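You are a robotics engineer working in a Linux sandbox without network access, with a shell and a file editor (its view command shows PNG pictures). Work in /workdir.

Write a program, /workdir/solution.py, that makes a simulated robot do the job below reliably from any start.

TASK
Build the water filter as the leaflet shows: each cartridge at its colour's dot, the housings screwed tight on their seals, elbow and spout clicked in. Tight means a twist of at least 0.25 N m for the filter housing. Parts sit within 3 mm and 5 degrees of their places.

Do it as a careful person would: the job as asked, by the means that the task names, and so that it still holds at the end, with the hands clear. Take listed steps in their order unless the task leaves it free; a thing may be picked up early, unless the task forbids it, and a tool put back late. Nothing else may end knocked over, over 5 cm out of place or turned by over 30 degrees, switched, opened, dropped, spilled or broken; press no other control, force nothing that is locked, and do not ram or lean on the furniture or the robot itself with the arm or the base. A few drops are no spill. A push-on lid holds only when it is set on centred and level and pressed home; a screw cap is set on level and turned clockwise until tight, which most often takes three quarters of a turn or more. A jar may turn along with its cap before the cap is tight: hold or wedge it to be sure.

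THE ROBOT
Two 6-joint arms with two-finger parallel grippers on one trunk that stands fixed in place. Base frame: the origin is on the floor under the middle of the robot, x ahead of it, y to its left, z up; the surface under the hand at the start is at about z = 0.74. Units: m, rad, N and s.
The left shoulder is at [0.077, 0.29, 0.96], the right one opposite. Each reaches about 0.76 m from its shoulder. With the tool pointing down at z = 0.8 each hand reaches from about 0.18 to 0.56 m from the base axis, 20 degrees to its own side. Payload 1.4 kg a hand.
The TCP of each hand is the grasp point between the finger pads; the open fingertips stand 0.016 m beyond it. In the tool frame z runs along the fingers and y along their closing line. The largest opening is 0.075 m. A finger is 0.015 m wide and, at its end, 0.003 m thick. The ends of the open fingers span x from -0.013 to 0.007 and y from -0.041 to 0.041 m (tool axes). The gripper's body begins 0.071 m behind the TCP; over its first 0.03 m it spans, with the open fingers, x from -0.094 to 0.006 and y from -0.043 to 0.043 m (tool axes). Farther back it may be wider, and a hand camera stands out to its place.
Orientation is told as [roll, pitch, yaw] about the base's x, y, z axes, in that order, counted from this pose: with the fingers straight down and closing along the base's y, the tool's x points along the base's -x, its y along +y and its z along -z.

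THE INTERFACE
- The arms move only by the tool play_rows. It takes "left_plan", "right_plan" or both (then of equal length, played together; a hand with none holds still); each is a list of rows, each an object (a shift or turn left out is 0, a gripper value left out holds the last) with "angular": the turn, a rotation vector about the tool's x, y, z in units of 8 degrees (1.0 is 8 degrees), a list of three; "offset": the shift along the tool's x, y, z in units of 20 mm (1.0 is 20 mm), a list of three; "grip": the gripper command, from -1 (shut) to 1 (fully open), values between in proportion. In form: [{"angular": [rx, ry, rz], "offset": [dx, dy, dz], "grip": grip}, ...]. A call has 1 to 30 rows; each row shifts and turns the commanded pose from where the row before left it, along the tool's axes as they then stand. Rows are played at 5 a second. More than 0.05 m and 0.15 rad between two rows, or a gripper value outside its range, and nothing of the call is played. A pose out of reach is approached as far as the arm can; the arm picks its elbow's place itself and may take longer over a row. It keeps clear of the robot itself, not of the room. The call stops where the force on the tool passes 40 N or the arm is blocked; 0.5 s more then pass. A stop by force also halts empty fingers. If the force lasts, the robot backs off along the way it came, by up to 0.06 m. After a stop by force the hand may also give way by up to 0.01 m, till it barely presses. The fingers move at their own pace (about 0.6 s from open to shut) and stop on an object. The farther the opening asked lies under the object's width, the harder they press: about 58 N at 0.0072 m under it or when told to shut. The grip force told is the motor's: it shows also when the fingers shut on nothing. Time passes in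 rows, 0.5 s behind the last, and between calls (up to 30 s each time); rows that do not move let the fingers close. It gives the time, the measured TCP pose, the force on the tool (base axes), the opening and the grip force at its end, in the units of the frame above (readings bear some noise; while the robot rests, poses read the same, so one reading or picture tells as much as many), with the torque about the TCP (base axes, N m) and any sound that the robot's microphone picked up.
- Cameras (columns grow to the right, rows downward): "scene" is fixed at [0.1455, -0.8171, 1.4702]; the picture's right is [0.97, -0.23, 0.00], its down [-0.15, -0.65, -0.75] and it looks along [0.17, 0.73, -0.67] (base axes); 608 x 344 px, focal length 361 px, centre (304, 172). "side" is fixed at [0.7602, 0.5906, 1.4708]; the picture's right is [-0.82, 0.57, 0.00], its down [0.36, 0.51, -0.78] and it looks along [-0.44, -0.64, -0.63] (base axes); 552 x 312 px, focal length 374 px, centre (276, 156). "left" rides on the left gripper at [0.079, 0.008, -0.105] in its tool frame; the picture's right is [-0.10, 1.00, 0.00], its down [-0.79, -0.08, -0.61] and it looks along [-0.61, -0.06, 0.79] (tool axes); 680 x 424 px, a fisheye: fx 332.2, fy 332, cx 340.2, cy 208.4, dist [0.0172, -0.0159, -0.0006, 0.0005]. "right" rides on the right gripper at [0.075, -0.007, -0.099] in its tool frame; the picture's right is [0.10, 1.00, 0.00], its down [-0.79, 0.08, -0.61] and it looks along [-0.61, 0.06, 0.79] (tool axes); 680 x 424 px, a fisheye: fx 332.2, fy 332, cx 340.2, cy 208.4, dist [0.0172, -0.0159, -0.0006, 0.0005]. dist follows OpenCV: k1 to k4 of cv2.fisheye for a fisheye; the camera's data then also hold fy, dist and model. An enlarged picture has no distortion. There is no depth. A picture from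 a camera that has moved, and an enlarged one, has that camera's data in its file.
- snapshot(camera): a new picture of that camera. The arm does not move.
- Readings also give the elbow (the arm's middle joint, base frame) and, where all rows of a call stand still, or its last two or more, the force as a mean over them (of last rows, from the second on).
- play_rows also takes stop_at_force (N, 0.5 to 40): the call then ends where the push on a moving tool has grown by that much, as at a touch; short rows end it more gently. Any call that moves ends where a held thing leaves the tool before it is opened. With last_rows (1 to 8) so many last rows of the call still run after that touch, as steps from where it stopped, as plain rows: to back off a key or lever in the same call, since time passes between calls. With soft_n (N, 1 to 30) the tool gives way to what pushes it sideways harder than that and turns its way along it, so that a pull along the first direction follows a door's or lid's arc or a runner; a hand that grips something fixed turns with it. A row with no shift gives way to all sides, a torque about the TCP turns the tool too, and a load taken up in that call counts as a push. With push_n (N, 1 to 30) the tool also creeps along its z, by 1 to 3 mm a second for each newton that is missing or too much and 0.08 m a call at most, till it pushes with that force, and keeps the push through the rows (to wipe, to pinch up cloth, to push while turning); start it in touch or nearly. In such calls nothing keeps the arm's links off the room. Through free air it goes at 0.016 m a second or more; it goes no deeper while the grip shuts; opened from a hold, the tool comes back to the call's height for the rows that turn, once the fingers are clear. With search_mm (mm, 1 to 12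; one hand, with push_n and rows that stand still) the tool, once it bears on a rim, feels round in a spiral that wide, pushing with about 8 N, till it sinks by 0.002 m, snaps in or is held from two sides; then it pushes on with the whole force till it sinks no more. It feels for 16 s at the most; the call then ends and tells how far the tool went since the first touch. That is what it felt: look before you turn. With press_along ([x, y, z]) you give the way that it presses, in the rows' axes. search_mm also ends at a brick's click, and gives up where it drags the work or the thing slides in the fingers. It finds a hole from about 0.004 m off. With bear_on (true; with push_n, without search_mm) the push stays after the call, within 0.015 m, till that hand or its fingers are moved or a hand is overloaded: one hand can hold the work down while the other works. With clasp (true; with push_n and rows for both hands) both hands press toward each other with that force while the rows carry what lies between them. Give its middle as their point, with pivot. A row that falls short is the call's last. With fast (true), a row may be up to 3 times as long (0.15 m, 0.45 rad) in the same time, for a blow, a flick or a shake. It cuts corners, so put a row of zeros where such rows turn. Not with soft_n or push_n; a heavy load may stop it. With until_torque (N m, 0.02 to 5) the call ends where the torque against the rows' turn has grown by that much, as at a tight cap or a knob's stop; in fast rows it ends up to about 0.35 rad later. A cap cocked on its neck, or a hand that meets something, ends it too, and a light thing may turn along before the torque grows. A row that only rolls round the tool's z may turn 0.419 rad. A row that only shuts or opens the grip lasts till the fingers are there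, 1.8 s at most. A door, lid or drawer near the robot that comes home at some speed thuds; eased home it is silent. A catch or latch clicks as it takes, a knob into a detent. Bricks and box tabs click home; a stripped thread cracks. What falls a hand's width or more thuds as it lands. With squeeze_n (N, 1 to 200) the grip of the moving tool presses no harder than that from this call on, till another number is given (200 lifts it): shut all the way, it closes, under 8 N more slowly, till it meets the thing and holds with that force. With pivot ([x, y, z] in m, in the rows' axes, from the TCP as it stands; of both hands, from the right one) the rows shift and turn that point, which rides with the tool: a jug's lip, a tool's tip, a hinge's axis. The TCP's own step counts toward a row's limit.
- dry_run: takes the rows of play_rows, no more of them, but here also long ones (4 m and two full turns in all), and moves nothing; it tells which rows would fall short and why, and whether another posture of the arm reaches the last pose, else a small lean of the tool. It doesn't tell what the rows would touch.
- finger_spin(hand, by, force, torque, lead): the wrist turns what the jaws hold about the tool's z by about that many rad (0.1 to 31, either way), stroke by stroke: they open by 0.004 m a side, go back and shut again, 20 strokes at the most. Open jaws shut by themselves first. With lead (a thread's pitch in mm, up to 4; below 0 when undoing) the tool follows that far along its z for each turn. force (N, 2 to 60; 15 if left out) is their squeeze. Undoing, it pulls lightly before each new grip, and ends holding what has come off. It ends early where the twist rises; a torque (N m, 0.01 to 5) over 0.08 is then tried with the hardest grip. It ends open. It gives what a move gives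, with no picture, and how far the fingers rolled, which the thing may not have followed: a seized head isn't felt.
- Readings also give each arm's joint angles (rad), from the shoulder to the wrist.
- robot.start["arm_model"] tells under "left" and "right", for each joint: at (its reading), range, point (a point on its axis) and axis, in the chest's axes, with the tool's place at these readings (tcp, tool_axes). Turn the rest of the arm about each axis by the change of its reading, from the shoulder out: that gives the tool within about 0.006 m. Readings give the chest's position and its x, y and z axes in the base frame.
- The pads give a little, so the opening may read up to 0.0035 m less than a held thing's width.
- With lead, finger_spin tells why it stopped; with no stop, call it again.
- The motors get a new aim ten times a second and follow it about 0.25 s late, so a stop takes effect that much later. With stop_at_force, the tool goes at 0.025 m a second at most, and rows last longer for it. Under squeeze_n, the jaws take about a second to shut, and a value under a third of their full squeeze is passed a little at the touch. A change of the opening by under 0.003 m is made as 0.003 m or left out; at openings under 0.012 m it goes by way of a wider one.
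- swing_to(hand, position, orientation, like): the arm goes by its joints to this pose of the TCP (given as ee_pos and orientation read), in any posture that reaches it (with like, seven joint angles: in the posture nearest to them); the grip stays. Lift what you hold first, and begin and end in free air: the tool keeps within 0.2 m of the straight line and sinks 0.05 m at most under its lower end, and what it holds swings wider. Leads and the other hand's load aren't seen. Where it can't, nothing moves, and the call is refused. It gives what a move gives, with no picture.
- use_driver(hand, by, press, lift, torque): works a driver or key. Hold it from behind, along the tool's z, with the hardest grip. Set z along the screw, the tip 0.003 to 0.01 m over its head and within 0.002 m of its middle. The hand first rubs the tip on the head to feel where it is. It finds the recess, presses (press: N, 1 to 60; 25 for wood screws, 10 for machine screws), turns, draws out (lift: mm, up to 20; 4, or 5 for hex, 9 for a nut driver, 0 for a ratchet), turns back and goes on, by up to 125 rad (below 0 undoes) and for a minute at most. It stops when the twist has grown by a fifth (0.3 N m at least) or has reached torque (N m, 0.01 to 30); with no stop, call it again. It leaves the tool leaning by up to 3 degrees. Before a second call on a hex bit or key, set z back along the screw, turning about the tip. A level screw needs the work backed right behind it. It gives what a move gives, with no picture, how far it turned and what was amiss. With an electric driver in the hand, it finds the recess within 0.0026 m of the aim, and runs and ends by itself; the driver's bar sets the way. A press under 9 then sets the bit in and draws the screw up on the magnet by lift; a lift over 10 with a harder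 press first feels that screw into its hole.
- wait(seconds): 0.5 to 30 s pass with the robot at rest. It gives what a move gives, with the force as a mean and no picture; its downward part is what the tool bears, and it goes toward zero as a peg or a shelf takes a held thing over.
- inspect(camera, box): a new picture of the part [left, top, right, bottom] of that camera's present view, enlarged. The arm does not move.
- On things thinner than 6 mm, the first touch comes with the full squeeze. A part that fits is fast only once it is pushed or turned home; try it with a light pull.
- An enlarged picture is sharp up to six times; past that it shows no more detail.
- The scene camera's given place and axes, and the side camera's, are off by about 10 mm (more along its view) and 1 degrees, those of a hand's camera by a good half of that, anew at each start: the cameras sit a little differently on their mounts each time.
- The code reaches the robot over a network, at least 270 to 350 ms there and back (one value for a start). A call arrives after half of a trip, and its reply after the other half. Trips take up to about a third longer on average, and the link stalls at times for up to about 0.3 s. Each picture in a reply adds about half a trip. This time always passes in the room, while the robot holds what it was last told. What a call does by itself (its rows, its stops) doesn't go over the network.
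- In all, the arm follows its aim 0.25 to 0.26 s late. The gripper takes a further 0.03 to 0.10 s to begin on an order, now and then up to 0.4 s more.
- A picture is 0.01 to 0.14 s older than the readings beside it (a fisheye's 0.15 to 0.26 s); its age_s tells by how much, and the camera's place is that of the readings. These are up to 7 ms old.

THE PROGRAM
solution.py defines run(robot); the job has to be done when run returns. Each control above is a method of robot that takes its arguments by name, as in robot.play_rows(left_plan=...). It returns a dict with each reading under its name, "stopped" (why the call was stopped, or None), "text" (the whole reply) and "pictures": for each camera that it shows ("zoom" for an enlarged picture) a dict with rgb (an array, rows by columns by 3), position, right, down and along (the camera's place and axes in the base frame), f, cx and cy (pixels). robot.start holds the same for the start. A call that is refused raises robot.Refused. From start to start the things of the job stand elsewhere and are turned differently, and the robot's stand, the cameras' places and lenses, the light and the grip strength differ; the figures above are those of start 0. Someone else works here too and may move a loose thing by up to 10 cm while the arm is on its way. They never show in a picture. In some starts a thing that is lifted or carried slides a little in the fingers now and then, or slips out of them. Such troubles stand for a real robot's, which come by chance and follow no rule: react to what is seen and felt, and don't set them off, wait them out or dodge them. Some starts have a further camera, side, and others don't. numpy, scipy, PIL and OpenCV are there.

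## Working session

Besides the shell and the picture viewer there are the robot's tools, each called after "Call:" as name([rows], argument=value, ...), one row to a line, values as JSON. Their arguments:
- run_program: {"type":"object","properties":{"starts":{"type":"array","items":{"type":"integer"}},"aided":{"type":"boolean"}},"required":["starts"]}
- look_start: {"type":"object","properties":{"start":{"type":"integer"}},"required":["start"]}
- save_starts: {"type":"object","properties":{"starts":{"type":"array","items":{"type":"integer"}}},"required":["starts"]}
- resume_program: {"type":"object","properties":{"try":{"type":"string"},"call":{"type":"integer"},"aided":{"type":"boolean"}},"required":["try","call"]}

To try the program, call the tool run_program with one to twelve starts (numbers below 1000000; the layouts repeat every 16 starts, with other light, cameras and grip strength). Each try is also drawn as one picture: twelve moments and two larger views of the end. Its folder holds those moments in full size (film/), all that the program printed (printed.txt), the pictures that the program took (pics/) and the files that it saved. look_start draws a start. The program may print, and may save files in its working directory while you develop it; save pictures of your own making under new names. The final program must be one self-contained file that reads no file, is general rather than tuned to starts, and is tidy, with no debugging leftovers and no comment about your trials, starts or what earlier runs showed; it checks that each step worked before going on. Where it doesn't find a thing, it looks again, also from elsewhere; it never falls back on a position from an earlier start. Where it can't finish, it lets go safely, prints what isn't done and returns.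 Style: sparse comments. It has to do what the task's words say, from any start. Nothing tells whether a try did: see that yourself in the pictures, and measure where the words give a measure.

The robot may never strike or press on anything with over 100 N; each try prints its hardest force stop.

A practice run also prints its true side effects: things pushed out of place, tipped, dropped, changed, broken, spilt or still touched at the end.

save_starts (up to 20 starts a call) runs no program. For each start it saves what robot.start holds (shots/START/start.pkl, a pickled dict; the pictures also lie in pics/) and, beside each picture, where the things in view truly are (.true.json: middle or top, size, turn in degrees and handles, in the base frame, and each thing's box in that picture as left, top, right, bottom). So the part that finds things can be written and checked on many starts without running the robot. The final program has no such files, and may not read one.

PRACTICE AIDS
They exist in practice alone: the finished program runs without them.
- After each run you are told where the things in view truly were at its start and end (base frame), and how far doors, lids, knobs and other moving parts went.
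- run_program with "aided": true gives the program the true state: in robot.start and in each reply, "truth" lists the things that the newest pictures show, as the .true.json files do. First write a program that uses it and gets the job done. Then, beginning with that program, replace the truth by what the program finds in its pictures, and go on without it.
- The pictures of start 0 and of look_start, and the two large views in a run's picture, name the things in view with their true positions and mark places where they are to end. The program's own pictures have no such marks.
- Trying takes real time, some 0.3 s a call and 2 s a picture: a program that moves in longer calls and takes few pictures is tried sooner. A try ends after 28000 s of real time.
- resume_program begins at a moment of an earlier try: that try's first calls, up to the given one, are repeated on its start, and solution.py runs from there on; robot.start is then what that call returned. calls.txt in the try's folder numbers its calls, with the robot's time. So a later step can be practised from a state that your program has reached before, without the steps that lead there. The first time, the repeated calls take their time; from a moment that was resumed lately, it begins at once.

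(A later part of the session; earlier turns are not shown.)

```bash
cd /workdir && cat src/e_parts.py src/f_rig.py
```

```text
# ---------------------------------------------------------------- the things

def upright(z=0.0):
    return shift([0, 0, TABLE + z])


def lying(middle, height, side=1, slope=0.0):
    """On its side, with this point of it over the origin."""
    return upright(height) @ spin(side * np.pi / 2, EX) @ spin(slope, EX) @ shift(-np.asarray(middle, float))


def both(axis):
    return [axis, -axis]


def about(axis, first):
    return turned(first, axis, np.radians(np.arange(0, 360, 30)))


def pinches(points, closings, along, angles, depths, width, cost=0.0):
    """Holds that close along these axes: rows of the tool's pose in the part's frame, the width, and a cost.

    At angle 0 the fingers point against along; depth is how far beyond the TCP the point lies.
    """
    points, closings, along = np.atleast_2d(points), np.atleast_2d(closings), np.asarray(along, float)
    i, k, angle, depth = grid(np.arange(len(closings)), np.arange(len(points)), np.radians(angles), depths)
    poses = frame(-along, np.cross(closings[i], -along), points[k]) @ spin(angle, EY) @ shift(0.001 * EX - depth[:, None] * EZ)
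    return np.c_[poses.reshape(-1, 16), np.full(len(k), width), cost + 3000 * depth ** 2]


class Holds:
    def __init__(self, *rows):
        self.rows = np.vstack(rows)
        self.poses, self.width, self.cost = self.rows[:, :16].reshape(-1, 4, 4), self.rows[:, 16], self.rows[:, 17]

    def moved(self, T):
        return Holds(np.c_[(T @ self.poses).reshape(-1, 16), self.rows[:, 16:]])

    def costing(self, cost):
        return Holds(np.c_[self.rows[:, :17], cost])

    def clear_of(self, solids):
        """Those in which the shut fingers touch nothing else of the part, and from which they get clear of it."""
        places, radii = hand_balls(0.03)
        free = np.min([solid.distance(apply(backed(self.poses), places)) - radii for solid in solids], (0, 2)) > 0.01
        for z, side in zip(*grid(np.linspace(0.0165, -0.07, 30), [0.5, -0.5])):
            far = np.interp(-z, -FINGER[:, 0], FINGER[:, 2]) - 0.0015
            pad = apply(self.poses, np.linspace([far, 0, z], [FINGER_FRONT + 0.0015, 0, z], 12))
            pad += side * (self.width[:, None, None] + 0.002) * self.poses[:, None, :3, 1]
            free &= np.min([solid.distance(pad) for solid in solids], (0, 2)) > 0
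        return Holds(self.rows[free])


class Thing:
    """Something in the room: T is its pose, or None while it isn't known.

    rests: the poses in which it can lie at the origin, each with how far it may be turned either way.
    sure: the share of its outline that shows it to be there; guesses: how many places are tried for it.
    mounted: it stands on its seat; fast: it is screwed or clicked to the base.
    """
    solids, rests, colour, reach, sure, guesses = [], [], None, 0.03, 0.6, 14
    T, mounted, fast = None, False, False

    def __init__(self, name):
        self.name = name

    @property
    def middle(self):
        return apply(inv(self.rests[0][0]), [0, 0, self.rests[0][0][2, 3]])


class Leaflet(Thing):
    SLOPE, WIDE, LONG = 0.63, 0.21, 0.327
    CARD = spin(SLOPE, EY)
    solids = [box([0, -WIDE, 0], [0.004, WIDE, LONG]).moved(CARD), box([0.03, -WIDE, 0], [0.3, WIDE, 0.03])]
    rests, reach = [(upright(), 0.7)], 0.21

    def outline(self, eye):
        o, t = Outline(eye), np.linspace(0.02, 0.98, 40)[:, None]
        up = self.CARD[:3, 2]
        o.add(EY * self.WIDE * (2 * t - 1), EY, -up, LIGHT)
        for side in (1, -1):
            o.add(side * self.WIDE * EY + up * self.LONG * t[:24], up, side * EY, ANY)
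        return o.table()


class Rest(Thing):
    HIGH = 0.009
    coloured = [box([-0.125, y, 0], [0.125, y + 0.009, 0.009]) for y in (-0.019, 0.01)]
    solids = coloured + [box([x, -0.01, 0], [x + 0.012, 0.01, 0.012]) for x in (-0.125, 0.113)]
    rests, reach, colour = [(upright(), np.pi / 2)], 0.13, 'wood'

    def outline(self, eye):
        o = Outline(eye)
        for y, side in ((0.019, 1), (0.01, -1), (-0.01, 1), (-0.019, -1)):
            z = 0.001 if side * (eye[1] - y) > 0 else 0.0085
            o.add([[x, y, z] for x in np.linspace(-0.11, 0.11, 16)], EX, side * EY, WOOD)
            for end in (1, -1):
                z = 0.001 if end * eye[0] > 0.125 else 0.0085
                o.add([[0.125 * end, y - side * d, z] for d in (0.002, 0.004)], EY, end * EX, WOOD)
        return o.table()


class Part(Thing):
    """A thing to fit: its z axis points up, from its lower end, once it is in its seat (a pose on the base).

    It comes down from rise above the seat and is let go at hover above it, with this lean.
    """
    round, squeeze, play, room, foot, push = True, 40, 0.016, 0.0005, 0.008, 0
    seat, rise, hover, lean, done = None, 0.03, 0.0, np.eye(4), False
    give = [0.0003, 0.0003, 0.002, 0.02, 0.02, 0.1]

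    def standings(self, views, seat):
        """The poses that it may have on its seat; it differs from one of them by about give."""
        return [seat]

    def spots(self, T):
        """A few points of it at this pose."""
        return apply(T, self.balls[::len(self.balls) // 8 + 1, :3])

    def balls_from(self, grasp):
        return np.hstack([apply(inv(grasp), self.balls[:, :3]), self.balls[:, 3:]])


def ball_ring(z, radius, r, n):
    a = np.arange(n) * 2 * np.pi / n
    return np.stack(np.broadcast_arrays((radius - r) * np.cos(a), (radius - r) * np.sin(a), z, r), 1)


def ball_row(a, b, r):
    places = np.linspace(a, b, int(norm(np.subtract(b, a)) / (1.3 * r)) + 2)
    return np.hstack([places, np.full((len(places), 1), r)])


class Seal(Part):
    OUTER, INNER, HIGH = 0.0285, 0.0245, 0.004
    balls = ball_ring(HIGH / 2, OUTER, 0.002, 16)
    solids = [rod(a[:3], b[:3], 0.002) for a, b in zip(balls, np.roll(balls, 1, 0))]
    rests, colour, coloured = [(upright(Rest.HIGH), 0), (upright(), 0)], 'red', solids
    holds = Holds(pinches([0.0265, 0, 0.002], both(EX), EZ, range(-50, 30, 5), [0.0105, 0.012], 0.004))
    squeeze, play, rise, hover, foot = 15, 0.013, 0.035, 0.025, 0.02
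    HELD = np.array([0.0265, 0, 0.002])
    lean = shift(HELD) @ spin(-0.29, EY) @ shift(-HELD)
    give = [0.001, 0.001, 0.003, 0.08, 0.08, 1e-6]

    def standings(self, views, seat):
        return [seat, red_ring(views, raised(seat, 0.008), ball_ring(self.HIGH / 2, self.HELD[0], 0, 24)[:, :3])]

    def outline(self, eye):
        o = Outline(eye)
        o.rim(EZ * (self.HIGH - 0.0003), self.OUTER, EZ, RED, 40)
        o.rim(EZ * 0.0003, self.OUTER, -EZ, RED, 40)
        for z, side in zip((self.HIGH - 0.0003, 0.0003), ('near', 'far') if eye[2] > 0 else ('far', 'near')):
            o.circle(EZ * z, self.INNER, RED, 40, EZ, side, hole=True)
        return o.table()


class Cartridge(Part):
    RADIUS, LONG = 0.0189, 0.098
    solids = [rod(0 * EZ, LONG * EZ, RADIUS)]
    balls = np.vstack([ball_row(EZ * RADIUS, EZ * (LONG - RADIUS), RADIUS), ball_ring(0.006, RADIUS, 0.006, 6),
                       ball_ring(LONG - 0.006, RADIUS, 0.006, 6)])
    rests, reach = [(upright(), 0), (lying(EZ * LONG / 2, RADIUS), np.pi / 2)], 0.055
    holds = Holds(*(pinches(EZ * z, EX, EZ, range(-180, 180, 10), [0.0, 0.006], 2 * 0.0189, cost)
                    for z, cost in ((0.078, 0), (0.086, 0.1), (0.06, 0.2), (0.035, 0.5), (0.018, 0.5))))
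    foot, shade, give = RADIUS, None, [0.0015, 0.0015, 0.002, 0.015, 0.015, 1e-6]

    def standings(self, views, seat):
        return [seat, raised(seat, PEG_TOP - BOSS_TOP)]

    def outline(self, eye):
        o, tint = Outline(eye), GREEN if self.shade == 'green' else ANY
        o.flanks(0 * EZ, EZ * self.LONG, self.RADIUS, tint, 16)
        for z, axis in ((0, -EZ), (self.LONG, EZ)):
            o.rim(EZ * z, self.RADIUS, axis, tint, 28, ANY)
            if unit(eye - EZ * z) @ axis > 0.3:
                o.circle(EZ * z, 0.0087, ANY, 14)
        return o.table()


class Housing(Part):
    COLLAR, COLLAR_TOP, RADIUS, LONG = 0.0292, 0.02, 0.028, 0.117
    solids = [rod(EZ * COLLAR_TOP, EZ * LONG, RADIUS), rod(0 * EZ, EZ * COLLAR_TOP, COLLAR)]
    balls = np.vstack([ball_row(EZ * COLLAR, EZ * (LONG - RADIUS), RADIUS), ball_ring(0.008, COLLAR, 0.008, 8),
                       ball_ring(LONG - 0.009, RADIUS, 0.009, 8)])
    rests = [(lying(EZ * LONG / 2, 0.0287, 1, 0.012), np.pi / 2), (lying(EZ * LONG / 2, 0.0287, -1, -0.012), np.pi / 2),
             (upright(), 0), (upright(LONG) @ spin(np.pi, EX), 0)]
    colour, coloured, reach, guesses = 'clear', solids[:1], 0.07, 70
    holds = Holds(*(pinches(EZ * z, EX, EZ, range(-180, 180, 10), [0.0, 0.007], 2 * 0.028, cost)
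                    for z, cost in ((0.095, 0), (0.075, 0.1), (0.055, 0.3), (0.035, 0.5))))
    rise, hover, foot, wound = 0.12, 0.0055, COLLAR, 0.0
    give = [0.0007, 0.0007, 0.002, 0.02, 0.02, 1e-6]

    def standings(self, views, seat):
        return [seat, raised(seat, self.hover)]

    def outline(self, eye):
        o, top = Outline(eye), EZ * self.COLLAR_TOP
        o.rim(0 * EZ, self.COLLAR, -EZ, ANY, 36, ANY)
        o.rim(top, self.COLLAR, EZ, LIGHT, 36, ANY)
        o.flanks(0 * EZ, top, self.COLLAR, ANY, 4)
        o.solid(EZ * 0.001, top, self.COLLAR - 0.002)
        if unit(eye - top)[2] > 0.2:
            o.circle(top, 0.0247, ANY, 20)
        o.faint = True
        o.flanks(top, EZ * 0.112, self.RADIUS, ANY, 18)
        if unit(eye - EZ * self.LONG)[2] > 0.55:
            o.rim(EZ * 0.112, self.RADIUS, EZ, ANY, 28)
        else:
            o.rim(EZ * self.LONG, 0.0248, EZ, ANY, 28)
        return o.table()


STEM_R, STEM_LONG = 0.005, 0.018


class Plug(Part):
    """A part whose stem clicks into a port."""
    round, push = False, 10

    def standings(self, views, seat):
        return [raised(seat, 0.004), *(seat @ spin([0, -0.2, 0.2, -0.4, 0.4]))]


class Elbow(Plug):
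    RADIUS, LONG, BRANCH, OUTLET = 0.008, 0.046, 0.037, 0.022
    solids = [rod(EZ * STEM_LONG, EZ * LONG, RADIUS), rod(0 * EZ, EZ * STEM_LONG, STEM_R),
              rod(EZ * BRANCH, [OUTLET + 0.002, 0, BRANCH], RADIUS)]
    balls = np.vstack([ball_row(EZ * STEM_R, EZ * STEM_LONG, STEM_R), ball_row(EZ * 0.025, EZ * 0.039, RADIUS),
                       ball_row([0.008, 0, BRANCH], [0.017, 0, BRANCH], RADIUS)])
    rests = [(lying([0.008, 0, 0.023], 0.008, side), np.pi) for side in (1, -1)]
    colour, coloured = 'blue', solids
    AROUND, DEPTHS = range(-180, 180, 10), [0.003, 0.007, 0.01, 0.0125]
    holds = Holds(
        pinches([[0, 0, 0.036], [0.008, 0, 0.037]], both(EY), EZ, AROUND, DEPTHS, 0.016),
        pinches([0.008, 0, 0.037], both(EX), EZ, AROUND, DEPTHS, 0.032, 0.1),
        pinches(EZ * 0.024, about(EZ, EX), EZ, AROUND, DEPTHS, 0.016, 0.3),
        pinches([0.016, 0, 0.037], about(EX, EY), EX, AROUND, DEPTHS, 0.016, 0.5),
        pinches(EZ * 0.007, about(EZ, EX), EZ, AROUND, DEPTHS, 0.01, 0.4),
        pinches(EZ * LONG / 2, both(EZ), EX, AROUND, DEPTHS, LONG, 0.3)).clear_of(solids)
    play, seat = 0.012, shift(PORTS['elbow'] + EZ * PLATE[2]) @ spin(np.pi)

    def outline(self, eye):
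        o, fork, r = Outline(eye), EZ * self.BRANCH, self.RADIUS
        for a, b, radius, n in ((EZ * 0.0015, EZ * STEM_LONG, STEM_R, 8), (EZ * STEM_LONG, EZ * 0.045, r, 10),
                                (fork + EX * 0.003, fork + EX * self.OUTLET, r, 8)):
            o.flanks(a, b, radius, BLUE, n)
            o.solid(a, b, radius - 0.0003)
        o.solid(fork, fork + EX * (self.OUTLET + 0.002), 0.006)
        o.rim(0 * EZ, 0.0038, -EZ, BLUE, 12)
        o.rim(EZ * STEM_LONG, r, -EZ, BLUE, 16)
        o.rim(EZ * self.LONG, 0.006, EZ, BLUE, 14)
        o.rim(fork + EX * self.OUTLET, r, EX, BLUE, 16)
        return o.table()


class Spout(Plug):
    TUBE, COLLAR, BEND, STRAIGHT = 0.006, 0.0075, 0.042, 0.141
    ARC = EX * BEND + EZ * STRAIGHT + turned(-EX * BEND, EY, np.linspace(0, np.pi, 25)[:, None].ravel())
    NOZZLE = EX * 2 * BEND + EZ * np.array([[0.12], [0.131]])
    PIECES = [(EZ * 0.03, EZ * STRAIGHT, TUBE), (EZ * 0.001, EZ * STEM_LONG, STEM_R), (EZ * STEM_LONG, EZ * 0.03, COLLAR),
              (NOZZLE[0], NOZZLE[1], COLLAR), (NOZZLE[1], ARC[-1], TUBE), *zip(ARC[:-1:4], ARC[4::4], [TUBE] * 6)]
    solids = [rod(*piece) for piece in PIECES]
    balls = np.vstack([ball_row(EZ * STEM_R, EZ * STEM_LONG, STEM_R), ball_row(EZ * 0.025, EZ * STRAIGHT, COLLAR),
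                       np.c_[ARC[2::2], [TUBE] * 12], np.c_[NOZZLE + EZ * 0.004, [COLLAR] * 2]])
    rests = [(lying([0.042, 0, 0.095], 0.007, side, 0.01 * side), np.pi) for side in (1, -1)]
    reach, sure, guesses = 0.11, 0.52, 4
    holds = Holds(*(pinches(EZ * z, about(EZ, EX), EZ, range(-150, 160, 10), [0.004, 0.0105], 0.012, cost)
                    for z, cost in ((0.045, 0), (0.07, 0.1), (0.1, 0.3), (0.13, 0.5)))).clear_of(solids)
    seat = shift(PORTS['spout'] + EZ * PLATE[2])

    def outline(self, eye):
        o = Outline(eye)
        for z in (STEM_LONG, 0.03):
            o.circle(EZ * z, self.COLLAR, ANY, 12, side='near')
        o.faint = True
        for (a, b, r), n in zip(self.PIECES, (24, 8, 4, 3, 2)):
            o.flanks(a, b, r, ANY, n)
            o.solid(a, b, r - 0.0005)
        for a, b in zip(self.ARC[:-1], self.ARC[1:]):
            o.flanks(a, b, self.TUBE, ANY, 1)
        o.rim(0 * EZ, 0.004, -EZ, ANY, 12)
        o.rim(self.NOZZLE[0], self.COLLAR, -EZ, ANY, 12)
        return o.table()


class Base(Thing):
    solids = ([box(-PLATE * [1, 1, 0], PLATE)] + [rod(p, p + EZ * PORT_TOP, PORT_R) for p in PORTS.values()]
              + [rod(p, p + EZ * z, r) for p in SEATS for z, r in ((BOSS_TOP, BOSS_R), (PEG_TOP, PEG_R))])
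    rests, reach = [(upright(), np.pi / 2)], 0.185

    def outline(self, eye):
        return base_outline(eye)


# ---------------------------------------------------------------- moving

class Trouble(Exception):
    """A step did not go as planned."""


class Stopped(Trouble):
    """The robot ended a move at a force or a torque."""


class Short(Trouble):
    """The robot did not go all the way."""


class NoWay(Trouble):
    """No free way was found."""


class Lost(Trouble):
    """A thing is not where it was taken to be."""

    def __init__(self, thing, why='is not where it was'):
        super().__init__(f'the {thing.name} {why}')
        self.thing = thing


class Rig:
    """The robot's controls, in terms of true poses."""

    def __init__(self, robot):
        self.robot = robot
        self.left, self.right = self.arms = [Arm(name, robot.start) for name in HANDS]
        self.rng = np.random.default_rng(1)
        self.heard = ''

    def other(self, arm):
        return self.right if arm is self.left else self.left

    def call(self, control, moving=None, **arguments):
        try:
            reply = getattr(self.robot, control)(**arguments)
        except self.robot.Refused as refusal:
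            raise Trouble(f'{control} was refused: {refusal}')
        self.heard += str(reply.get('heard', ''))
        stopped = reply.get('stopped') or ''
        if 'left_ee_pos' in reply:
            for arm in self.arms:
                arm.read(reply)
        if stopped and moving:
            moving.aim, moving.sense, moving.torque = moving.reading.copy(), np.zeros(6), np.zeros(6)
        for arm in self.arms:
            if arm.held and (arm.width < 0.4 * arm.span or arm is moving and 'left the tool' in stopped):
                part, arm.held = arm.held, None
                part.T = shift(arm.T[:3, 3] * [1, 1, 0]) @ part.rests[0][0]
                raise Lost(part, 'slipped out of the fingers')
        if stopped and moving:
            raise Stopped(f'the {moving.name} arm was {stopped}')
        return reply

    def rows(self, arm, aims):
        T = arm.chain.fk(np.vstack([arm.aim, aims]))
        steps = inv(T[:-1]) @ T[1:]
        return [{'offset': (D[:3, 3] / 0.02).tolist(), 'angular': (rotvec(D) / np.radians(8)).tolist()}
                for D in steps]

    def split(self, arm, aims, step, turn):
        """The same way in rows that are no longer than this."""
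        out, last = [], arm.aim
        for aim in aims:
            T = arm.chain.fk(np.linspace(last, aim, 9))
            D = inv(T[:-1]) @ T[1:]
            size = max(lengths(D[:, :3, 3]).max() / step, lengths(rotvec(D)).max() / turn)
            out.extend(np.linspace(last, aim, int(8 * size) + 2)[1:])
            last = aim
        return np.array(out)

    def play(self, arm, aims, step=0.035, turn=0.135, **options):
        """Commands these joint angles one after the other."""
        aims = self.split(arm, aims, step, turn)
        for first in range(0, len(aims), 30):
            part = aims[first:first + 30]
            rows, arm.aim = self.rows(arm, part), part[-1]
            reply = self.call('play_rows', arm, **{arm.name + '_plan': rows}, **options)
            if 'out of reach' in reply['text']:
                arm.aim = arm.reading + np.clip(arm.aim - arm.reading, -BAND, BAND)
                raise Short(f'the {arm.name} arm fell short')
        return reply

    def follow(self, arm, way, free=True, torque=0.0, **options):
        """Goes along true joint angles, leading each joint by its friction and by the torque that it is to give.

        free: nothing is touched, so what the arm falls short by is made up for in the next move.
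        """
        way = np.atleast_2d(way)
        if np.isnan(way).any():
            raise Trouble(f'a pose is out of reach of the {arm.name} arm')
        aims, last = [], arm.q
        for q, arm.torque in zip(way, np.broadcast_to(torque, way.shape)):
            moved = np.abs(q - last) > 0.0015
            arm.sense, last = np.where(moved, np.sign(q - last), arm.sense), np.where(moved, q, last)
            aims.append(q - arm.error(q, arm.sense) + arm.sense * BAND + arm.torque / STIFFNESS)
        reply = self.play(arm, aims, **options)
        if free:
            arm.aim = arm.aim + 0.6 * np.clip(arm.q - way[-1], -0.04, 0.04)
        return reply

    def line(self, arm, goal, step=0.012, turn=0.1, **options):
        start = arm.T
        distance, angle = gap(start, goal)
        n = int(max(distance / step, angle / turn)) + 1
        return self.follow(arm, arm.chain.ik(blend(start, goal, np.arange(1, n + 1) / n)), **options)

    def settle(self, arm, goal, way, within=0.001, point=(0, 0, 0), tries=4):
        """Comes up to a pose along this way again and again, till this point of the tool is where goal has it."""
        q, aim = arm.chain.ik(goal), apply(goal, point)
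        run_up = q - arm.chain.ik(shift(-0.005 * way) @ goal)
        run_up = np.where(run_up < 0, -1, 1) * np.maximum(np.abs(run_up), BAND)
        for _ in range(tries):
            miss = apply(arm.T, point) - aim
            if norm(miss - 0.6 * way * (way @ miss)) < within and gap(arm.T, goal)[1] < 0.015:
                break
            self.follow(arm, q - run_up * np.array([[1], [1], [0.5], [0]]))
        return norm(apply(arm.T, point) - aim)

    def grip(self, arm, width, squeeze=200):
        row = {'grip': float(np.clip(2 * width / OPEN - 1, -1, 1))}
        return self.call('play_rows', arm, **{arm.name + '_plan': [row]}, squeeze_n=squeeze)

    def look(self, arm, at=None, size=0.1):
        """A picture of the hand's camera; with at, enlarged to show size metres round that point."""
        camera = arm.T @ arm.mount
        if at is None:
            pic = self.call('snapshot', camera=arm.name)['pictures'][arm.name]
        else:
            p = apply(inv(camera), at)
            half = np.clip(arm.lens.f[0] * np.arctan(size / norm(p)), 40, 190)
            middle = np.clip(arm.lens.pixel(p), half, [arm.lens.w - half, arm.lens.h - half])
            part = [int(round(v)) for v in np.r_[middle - half, middle + half]]
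            pic = self.call('inspect', camera=arm.name, box=part)['pictures']['zoom']
        view = View(pic)
        view.arm, view.reading, view.sense, view.width, view.T = arm, arm.reading, arm.sense, arm.width, camera
        block_gripper(view, inv(arm.mount), arm.width)
        block_trunk(view)
        other = self.other(arm)
        block_gripper(view, inv(camera) @ other.T, other.width)
        places, radii = other.balls(other.q, load=np.zeros((0, 4)))
        block_balls(view, places[radii > 0.014], radii[radii > 0.014])
        return view
```

```bash
cd /workdir && cat src/g_cal.py src/g_map.py src/h_job.py
```

```text
# ---------------------------------------------------------------- calibration

def flat_move(x):
    """A shift along the table and a turn about the upright."""
    return pose(rot(EZ * x[2]), (x[0], x[1], 0))


def root(info):
    values, vectors = np.linalg.eigh(info)
    return np.sqrt(np.maximum(values, 0))[:, None] * vectors.T


def twist(T):
    return np.concatenate([T[..., :3, 3], rotvec(T)], -1)


def fit_mount(arm, views):
    """Where the camera sits on the hand, from the outline of the open fingers."""
    tool = inv(arm.mount)
    for view in views:
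        view.blocked[:] = 9
    terms = [(v, lambda eye, v=v: finger_outline(eye, v.width), lambda x: nudge(x) @ tool) for v in views]
    fits = []
    for depth in (0.0, -0.007, 0.007):
        fit = Fit(terms, [0.006] * 3 + [0.006] * 3, [0, 0, depth, 0, 0, 0])
        fit.coarse(40, together=True)
        fits.append(fit.refine((10, 8, 6, 4, 3, 2)))
    best = max(fits, key=lambda fit: fit.share)
    arm.mount = inv(nudge(best.x) @ tool)
    arm.fingers = arm.mount.copy(), best.info / len(views) + np.diag(best.spread ** -2)
    for view in views:
        block_gripper(view, inv(arm.mount), view.width)
    return best.share


def camera_pose(view):
    arm = view.arm
    return arm.chain.fk(view.reading + arm.error(view.reading, view.sense)) @ arm.mount


def sight_base(view, base, doubt=1.0):
    """The base's pose in one camera's frame, with the fit that tells how sure it is."""
    X = inv(camera_pose(view)) @ base
    fit = Fit([(view, base_outline, lambda x: nudge(x) @ X)], np.array([0.008] * 3 + [0.05] * 3) * doubt)
    if doubt > 0.3:
        fit.coarse(40 * doubt, 3)
    fit.refine((10, 8, 6, 4, 3, 2, 2) if doubt > 0.3 else (5, 4, 3, 2, 2))
    return nudge(fit.x) @ X, fit


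def calibrate(arms, sightings, base):
    """Joint errors, camera mounts and the base's pose that best explain (view, base in camera, info)."""
    per_arm = np.r_[[0.012] * 3, 0.035, 0.035, 0.045, 1e-6, 0.0007, 0.0007, [0.003] * 3,
                    0.0015, 0.0015, 0.002, 0.004, 0.004, 1e-6, [0.01] * 6, [0.0008] * 6]
    spread = np.r_[per_arm, per_arm, 0.05, 0.05, 0.3]
    floor = np.diag([0.0004] * 3 + [0.002] * 3) ** 2
    sets = []
    for arm in arms:
        own = [s for s in sightings if s[0].arm is arm]
        q = np.array([s[0].reading for s in own]).reshape(-1, 6)
        weights = [root(np.linalg.inv(np.linalg.inv(s[2] + 100 * np.eye(6)) + floor)) for s in own]
        sense, found = np.array([s[0].sense for s in own]), np.array([s[1] for s in own])
        sets.append((q, arm.weight_torque(q) if own else q, sense, found, np.array(weights)))

    def misses(x):
        prior, seen = [(x / spread)[-3:]], [np.zeros((0, 6))]
        for arm, e, (q, torque, sense, found, weights) in zip(arms, x[:-3].reshape(2, -1), sets):
            prior += [e[:18] / per_arm[:18], root(arm.fingers[1]) @ e[18:24], e[24:] / per_arm[24:]]
            if len(q):
                true = q + e[:6] + (FLEX + e[6:12]) * torque - (BACKLASH + e[24:]) * sense
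                tool = arm.footing(e[12:18]) @ arm.motors.fk(true)
                X = nudge(e[18:24]) @ inv(tool @ arm.fingers[0]) @ base @ flat_move(x[-3:])
                seen.append((weights @ twist(X @ inv(found))[..., None])[..., 0])
        return np.concatenate(prior), np.vstack(seen)

    x = np.zeros(len(spread))
    for scale in (1e5, 1e3, 100, 30, 15, 15):
        prior, r = misses(x)
        flat = lambda prior, seen: np.r_[prior, (seen / np.sqrt(1 + dot(r, r) / scale)[:, None]).ravel()]
        J = np.stack([(flat(*misses(x + d)) - flat(prior, r)) * 1e3 for d in np.diag(spread * 1e-3)], 1)
        x = x - spread * np.linalg.solve(J.T @ J, J.T @ flat(prior, r))
    for arm, e in zip(arms, x[:-3].reshape(2, -1)):
        arm.offset, arm.flex, arm.backlash = e[:6], FLEX + e[6:12], np.maximum(BACKLASH + e[24:], 0)
        arm.mount = arm.fingers[0] @ inv(nudge(e[18:24]))
        arm.chain = Chain(arm.model, arm.footing(e[12:18]) @ arm.chest)
    return base @ flat_move(x[-3:])


# ---------------------------------------------------------------- finding things on the table

# Each colour: its tint against the table's, and the range in which that begins to count.
COLOURS = {'red': (RED, 0.2, 0.6), 'blue': (BLUE, 0.2, 0.6), 'wood': (WOOD, 0.05, 0.3),
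           'clear': (BLUE, -0.04, 0.12)}


class Chart:
    """Level maps of the work area, put together from several pictures."""
    STEP, LEVELS = 0.003, TABLE + np.array([0.002, 0.01, 0.02, 0.028, 0.098, 0.114])
    X, Y = np.arange(0.09, 0.84, STEP), np.arange(-0.72, 0.72, STEP)

    def __init__(self, views):
        self.views = []
        self.sums = np.zeros((len(self.LEVELS), len(self.X), len(self.Y), 3 + len(COLOURS)), np.float32)
        self.add(views)

    def add(self, views):
        for view in views:
            uv, weight = self.cells(view, TABLE)
            light = np.log(sample(view.soft, uv) + 8)[weight > 0.1]
            view.table = np.median(light, 0) if len(light) > 200 else np.log(np.median(view.soft, (0, 1)) + 8)
            edges = view.edges()
            for z, sums in zip(self.LEVELS, self.sums):
                uv, weight = self.cells(view, z, 1)
                shown = weight > 0
                if shown.any():
                    a, b = (unit(np.gradient(uv, axis=k)[shown]) for k in (0, 1))
                    xx, xy, yy = sample(edges, uv[shown]).T
                    form = lambda a, b: (xx * a[:, 0] * b[:, 0] + yy * a[:, 1] * b[:, 1]
                                         + xy * (a[:, 0] * b[:, 1] + a[:, 1] * b[:, 0]))
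                    colour = np.log(sample(view.soft, uv[shown]) + 8) - view.table
                    maps = [np.ones(len(a)), form(a, a) - form(b, b), 2 * form(a, b)]
                    maps += [ramp(colour @ tint, low, high) for tint, low, high in COLOURS.values()]
                    sums[shown] += (np.array(maps) * weight[shown]).T
            self.views.append(view)

    def cells(self, view, z, every=6):
        x, y = self.X[::every], self.Y[::every]
        world = np.stack(np.broadcast_arrays(x[:, None], y, z), -1)
        p = apply(inv(view.T), world)
        depth = lengths(p)
        uv = view.pixel(p)
        steep = (view.T[2, 3] - z) / depth
        return uv, view.clear(uv, depth) * np.minimum(1, 0.35 / depth) ** 2 * np.clip(2 * steep - 0.6, 0, 1)

    def layer(self, level, name):
        """The pictures' mean at a level: of the direction of edges (as a doubled angle), or of a colour."""
        sums = self.sums[level]
        return sums[..., 1 + ['cos', 'sin', *COLOURS].index(name)] / (sums[..., 0] + 0.15)

    def match(self, thing, T):
        """For each cell: how well the maps agree with the thing standing there as T has it at the origin."""
        rows = thing.outline(apply(inv(T), [0, 0, 3.0]))
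        p, t = apply(T, rows[:, :3]), rows[:, 3:6] @ T[:3, :3].T
        level = np.abs(self.LEVELS - np.median(p[rows[:, 12] > 0, 2])).argmin()
        keep = (rows[:, 12] > 0) & (np.abs(p[:, 2] - self.LEVELS[level]) < 0.022)
        n = int(thing.reach / self.STEP) + 8
        at, angle = tuple(np.round(p[keep, :2].T / self.STEP).astype(int) + n), 2 * np.arctan2(t[keep, 1], t[keep, 0])
        fit = lambda name, kernel: cv2.filter2D(self.layer(level, name), -1, kernel.astype(np.float32),
                                                borderType=cv2.BORDER_CONSTANT)
        cos, sin = np.zeros((2, 2 * n + 1, 2 * n + 1))
        np.add.at(cos, at, -np.cos(angle) / len(angle))
        np.add.at(sin, at, -np.sin(angle) / len(angle))
        score = fit('cos', cos) + fit('sin', sin)
        if not thing.colour:
            return score
        s = np.arange(-n, n + 1) * self.STEP
        cells = np.stack(np.broadcast_arrays(s[:, None], s, apply(T, thing.middle)[2]), -1)
        d = np.min([solid.moved(T).distance(cells) for solid in thing.coloured], 0)
        core, ring, side = d < 0.001, (d > 0.004) & (d < 0.018), cells[..., :2] @ unit(T[:2, 0])
        around = np.maximum(*[fit(thing.colour, half / half.sum()) for half in (ring & (side > 0), ring & (side < 0))])
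        return np.maximum(fit(thing.colour, core / core.sum()) - around + 0.03, 0) * np.maximum(score + 0.15, 0)

    def guesses(self, thing, free=None):
        """The likeliest poses of a thing, best first; the cells that are free may change on the way."""
        poses, best = [], np.zeros((len(thing.rests), len(self.X), len(self.Y)))
        index = best.astype(int)
        for n, (rest, turn) in enumerate(thing.rests):
            poses.append(spin(np.linspace(-turn, turn, int(2 * turn * thing.reach / 0.006) + 1)) @ rest)
            for k, T in enumerate(poses[-1]):
                score = self.match(thing, T)
                index[n][score > best[n]], best[n] = k, np.maximum(score, best[n])
        while True:
            if free is not None:
                best *= free
            k, i, j = np.unravel_index(best.argmax(), best.shape)
            yield float(best[k, i, j]), shift([self.X[i], self.Y[j], 0]) @ poses[k][index[k][i, j]]
            best[k, np.hypot(self.X[:, None] - self.X[i], self.Y - self.Y[j]) < min(0.7 * thing.reach + 0.01, 0.06)] = 0


def shown_points(view, T, outline):
    X = inv(view.T) @ T
    return place_outline(view, X, outline(inv(X)[:3, 3]))[2].sum() * min(1, 0.3 / norm(X[:3, 3]))


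def find_base(views):
    """The base's pose as one of the pictures has it, or None."""
    best = 0.5, None
    guesses = islice(Chart(views).guesses(Base('base')), 4)
    for guess in [T @ spin(flip) for _, T in guesses for flip in (0, np.pi)]:
        for view in sorted(views, key=lambda v: -shown_points(v, guess, base_outline))[:3]:
            for yaw in (0, -0.08, 0.08):
                X, fit = sight_base(view, guess @ spin(yaw))
                if fit.count > 100 and fit.share > best[0]:
                    T = view.T @ X
                    best = fit.share, shift([*T[:2, 3], TABLE]) @ spin(np.arctan2(T[1, 0], T[0, 0]))
        if best[0] > 0.8:
            break
    return best[1]


def sight(thing, view, T, spread):
    """A fit of one picture that moves a lying thing along the table; the rest is the camera's error."""
    middle = shift(apply(T, thing.middle))
    before, after = inv(view.T) @ middle, inv(middle) @ T
    fit = Fit([(view, thing.outline, lambda x: before @ nudge(x) @ after)],
              [spread, spread, 0.0012, 0.006, 0.006, min(spread / thing.reach, 0.15)])
    reach = np.clip(2.5 * spread * 332 / norm(before[:3, 3]), 4, 16)
    return fit.search(reach).search(reach / 2).refine((2, 2))


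def locate(thing, views, T, spread=0.005, most=4):
    """How well the pictures show a thing that lies about at T, and where they have it."""
    shown = np.array([shown_points(view, T, thing.outline) for view in views])
    best = [views[k] for k in np.argsort(-shown)[:most] if shown[k] > max(0.4 * shown.max(), 8)]
    if not best:
        return 0.0, T
    for _ in range(3):
        fits = [sight(thing, view, T, spread) for view in best]
        x, share = np.array([fit.x for fit in fits]), np.array([fit.share for fit in fits])
        agree = np.ones(len(fits))
        for _ in range(3):
            weight = share ** 4 * agree + 1e-9
            mean = weight @ x / weight.sum()
            agree = 1 / (1 + (lengths((x - mean) * [1, 1, 0, 0, 0, thing.reach]) / 0.006) ** 4)
        middle = shift(apply(T, thing.middle))
        T = middle @ flat_move(mean[[0, 1, 5]]) @ inv(middle) @ T
        if norm(mean * [1, 1, 0, 0, 0, thing.reach]) < 0.6 * spread:
            break
    return float(np.mean(share * agree)), T


def locate_near(thing, views, T):
    """The same, where the thing may lie a little way off T or the other way round."""
    middle, along = shift(apply(T, thing.middle)), unit(T[:2, 2] if abs(T[2, 2]) < 0.5 else T[:2, 0])
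    moves = [flat_move([*(far * thing.reach * along), turn]) for turn in (0, np.pi) for far in (0, -0.25, 0.25)]
    return max((locate(thing, views, middle @ move @ inv(middle) @ T) for move in moves), key=lambda found: found[0])


def red_ring(views, T, points):
    """The pose near T in which these points of a ring fall on red in all the pictures."""
    rng, maps = np.random.default_rng(0), []
    for view in views:
        red = np.log(view.soft + 8) @ np.float32(RED)
        maps.append(cv2.distanceTransform(np.uint8(red < np.median(red) + 0.35), cv2.DIST_L2, 3) / view.f[0])
    x = rng.normal(size=(4000, 6)) * [0.008, 0.008, 0.006, 0.25, 0.25, 0]
    for far in np.geomspace(0.005, 0.0015, 6):
        poses, cost = T @ pose(rot(x[:, 3:]), x[:, :3]), 0
        for view, distances in zip(views, maps):
            p = apply(inv(view.T) @ poses, points)
            uv, depth = view.pixel(p), lengths(p)
            cost += np.where(view.clear(uv, depth), np.minimum(sample(distances, uv) * depth / far, 1), 0.5).mean(1)
        best = x[np.argsort(cost)[:30]]
        x = np.vstack([best, best[rng.integers(30, size=1500)] + rng.normal(size=(1500, 6)) * far * [0.4, 0.4, 0.4, 15, 15, 0]])
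    return T @ nudge(best[0])


def colour_at(views, points):
    """The middling colour of these points against the table's."""
    seen = [np.zeros((1, 3))]
    for view in views:
        p = apply(inv(view.T), points)
        uv, depth = view.pixel(p), lengths(p)
        ok = view.clear(uv, depth) & (depth < 0.5)
        if ok.any():
            seen.append(np.log(sample(view.soft, uv[ok]) + 8) - view.table)
    return np.median(np.vstack(seen), 0)


def colour_names(colours):
    """Which of three colours is the green, the white and the black one."""
    green = int(np.argmax([c @ GREEN for c in colours]))
    white = max((k for k in range(3) if k != green), key=lambda k: colours[k].sum())
    return ['green' if k == green else 'white' if k == white else 'black' for k in range(3)]


def footprint(things, margin=0.0):
    """The cells of a chart that these things stand on."""
    cells = np.stack(np.broadcast_arrays(Chart.X[:, None], Chart.Y, TABLE + 0.004), -1)
    taken = np.zeros(cells.shape[:2], bool)
    for thing in things:
        for solid in thing.solids:
            solid = solid.moved(thing.T)
            cells[..., 2] = solid.T[2, 3]
            taken |= solid.distance(cells) < margin
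    return taken


def behind(outline, T, things, grow=0.001):
    """The outline of a thing at T, less what these things hide."""
    rods = [solid.moved(inv(T) @ thing.T) for thing in things for solid in thing.solids if len(solid.half) == 2]

    def shape(eye):
        rows = outline(eye)
        for solid in rods:
            a, b = apply(solid.T, [-EZ * solid.half[1], EZ * solid.half[1]])
            rows[hidden(rows[:, :3], eye, a, b, solid.half[0] + grow), 12] = 0
        return rows
    return shape


# ---------------------------------------------------------------- looking and getting about

WORK_AREA = np.stack(grid(np.arange(0.18, 0.72, 0.04), np.arange(-0.62, 0.63, 0.04), [TABLE + 0.02]), 1)
UNSEEN = [box([0.15, -1, 0.7], [0.9, 1, 0.865]),
          Solid(shift([0.57, 0, TABLE]) @ spin(0.63, EY) @ shift([0.2, 0, 0.17]), [0.2, 0.6, 0.17])]


class Cell(Rig):
    """The robot among the things that it knows of."""

    def __init__(self, robot):
        super().__init__(robot)
        self.things, self.unseen = [], UNSEEN

    def solids(self, skip=()):
        known = [t for t in self.things if t.T is not None and t not in skip and all(a.held is not t for a in self.arms)]
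        return self.unseen + [s.moved(t.T) for t in known for s in t.solids]

    def parked(self, arm):
        return arm.chain.ik(tool_down([0.27, 0.43 * arm.side, 1.06], 0.4 * arm.side, 0.3))

    def space(self, arm, skip=(), alone=False, berth=0.0, **shape):
        """alone: as it is once the other arm is parked; berth: more room for that arm."""
        other = self.other(arm)
        places, radii = other.balls(self.parked(other) if alone else other.q)
        return Space(arm, self.solids(skip), (places, radii + berth), **shape)

    def go(self, arm, q, make_way=True):
        """Takes the arm through free air to these joint angles."""
        for berth in (0.0, 0.01, 0.02):
            way = self.find_way(arm, q, make_way, berth)
            legs = [np.linspace(a, b, int(joint_length(b - a) / 0.1) + 2)[1:] for a, b in zip(way[:-1], way[1:])]
            try:
                return self.follow(arm, np.vstack([np.vstack([leg, leg[-1]]) for leg in legs]))
            except Short as short:
                note(short)
        raise Short(f'the {arm.name} arm keeps falling short')

    def find_way(self, arm, q, make_way, berth):
        space, other = self.space(arm, berth=berth), self.other(arm)
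        if np.isnan(q).any():
            raise Trouble(f'a pose is out of reach of the {arm.name} arm')
        if joint_length(q - arm.q) > 0.12:
            arm.trim = np.zeros(6)
        make_way = make_way and joint_length(other.q - self.parked(other)) > 0.03
        in_way = make_way and (berth or arm_gaps(*arm.balls(q), *space.other) < 0.02)
        way = None if in_way else space.route(arm.q, q, self.rng)
        if way is None and make_way:
            self.park(other)
            return self.find_way(arm, q, False, berth)
        for room in (0.008, 0.004):
            way = space.route(arm.q, q, self.rng, room) if way is None else way
        if way is None:
            raise NoWay(f'no free way for the {arm.name} arm')
        return way

    def park(self, arm):
        if joint_length(arm.q - self.parked(arm)) > 0.03:
            self.go(arm, self.parked(arm), make_way=False)

    def park_both(self):
        for arm in self.arms:
            self.go(arm, self.parked(arm))

    def preset(self, arm, width, squeeze=200):
        """Sets the opening of empty fingers, where nothing is in their way."""
        if self.space(arm, width=width).clearance(arm.q, -0.5)[0] < 0.004:
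            self.go(arm, self.parked(arm))
        self.grip(arm, width, squeeze)

    def viewpoints(self, space, targets, near, far, low=0.15, count=250):
        """Joint angles of free poses whose camera looks at one of the targets, and the cameras' poses."""
        arm, rng, n = space.arm, self.rng, 30 * count
        targets = np.atleast_2d(targets)
        up, azimuth = rng.uniform(low, 1, n), rng.uniform(-np.pi, np.pi, n)
        back = np.stack([np.sqrt(1 - up ** 2) * np.cos(azimuth), np.sqrt(1 - up ** 2) * np.sin(azimuth), up], 1)
        eye = targets[rng.integers(len(targets), size=n)] + back * rng.uniform(near, far, (n, 1))
        cameras = frame(-back, rng.normal(size=(n, 3)), eye) @ spin(-0.22, EX)
        q = arm.chain.ik(cameras @ inv(arm.mount))
        keep = np.flatnonzero((arm.chain.margin(q) > 0.06) & (np.abs(q[:, 0]) < 1.4))[:2 * count]
        keep = keep[space.clearance(q[keep]) > 0.025][:count]
        return q[keep], cameras[keep]

    def scan(self, cells, count, near=0.28, far=0.4):
        """Pictures that show these places, each from several sides."""
        options, shown = [], []
        for arm in self.arms:
            if arm.held:
                continue
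            q, cameras = self.viewpoints(self.space(arm, alone=True), cells, near, far, low=0.6)
            block_gripper(arm.lens, inv(arm.mount), OPEN)
            p = apply(inv(cameras), cells)
            depth = lengths(p)
            ray = unit(cameras[:, None, :3, 3] - cells)
            worth = arm.lens.clear(arm.lens.pixel(p), depth) * np.minimum(1, near / depth) ** 2 * ray[..., 2]
            sides = np.maximum(0, 0.35 + ray[..., :2] @ np.array([[1, -1, 0, 0], [0, 0, 1, -1]]))
            options += [(arm, each) for each in q]
            shown.append(worth[..., None] * sides)
        shown, total, chosen = np.concatenate(shown), 0, []
        for _ in range(min(count, len(options))):
            both = total + shown
            best = (np.sqrt(both).sum((1, 2)) + 2 * np.sqrt(both.sum(2)).sum(1)).argmax()
            total, shown[best] = both[best], 0
            chosen.append(options[best])
        return self.visit(chosen)

    def visit(self, stops, at=None, size=0.1):
        """A picture from each of these (arm, joint angles) that can be got to."""
        views = []
        for arm in self.arms:
            own = [q for a, q in stops if a is arm]
            while own:
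                q = own.pop(int(np.argmin([joint_length(q - arm.q) for q in own])))
                with suppress(NoWay, Short):
                    self.go(arm, q)
                    views.append(self.look(arm, at, size))
        return views

    def calibrate(self, views):
        """Finds the base, and learns from its pictures where the hands and their cameras truly are."""
        for arm in self.arms:
            own = [v for v in views if v.arm is arm]
            fit_mount(arm, own[:6])
        base, sightings = None, {}
        for attempt in range(4):
            for view in views:
                view.T = camera_pose(view)
            if base is None:
                base = find_base(views)
            if base is None:
                views += self.scan(WORK_AREA[np.abs(WORK_AREA[:, 1]) < 0.3], 4)
                continue
            base = self.learn(views, sightings, base)
            wanted = [(arm, q) for arm in self.arms for q in self.new_postures(arm, base, sightings)]
            if not wanted:
                break
            views += self.visit(wanted)
            base = self.learn(views, sightings, base)
        if base is None:
            raise Trouble('the base was not found')
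        for view in views:
            view.T = camera_pose(view)
        return base

    def learn(self, views, sightings, base):
        for doubt in (1.0, 0.5):
            for view in views:
                view.T = camera_pose(view)
                if view not in sightings and shown_points(view, base, base_outline) > 70:
                    X, fit = sight_base(view, base, doubt)
                    if fit.share > 0.65 and fit.count > 70:
                        sightings[view] = view, X, fit.info
            base = calibrate(self.arms, list(sightings.values()), base)
        return base

    def new_postures(self, arm, base, sightings):
        """Looks at the base from postures unlike those that it was seen from."""
        known = [view.reading for view in sightings if view.arm is arm]
        if len(known) >= 8:
            return []
        q, _ = self.viewpoints(self.space(arm, alone=True), apply(base, SEATS + EZ * 0.03), 0.2, 0.32, low=0.5)
        chosen = []
        for _ in range(min(9 - len(known), len(q))):
            apart = lengths((q[:, None] - np.array(known + chosen + [arm.q])) * [1, 1, 1, 1, 1, 0.5])
            chosen.append(q[apart.min(1).argmax()])
        return chosen
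```

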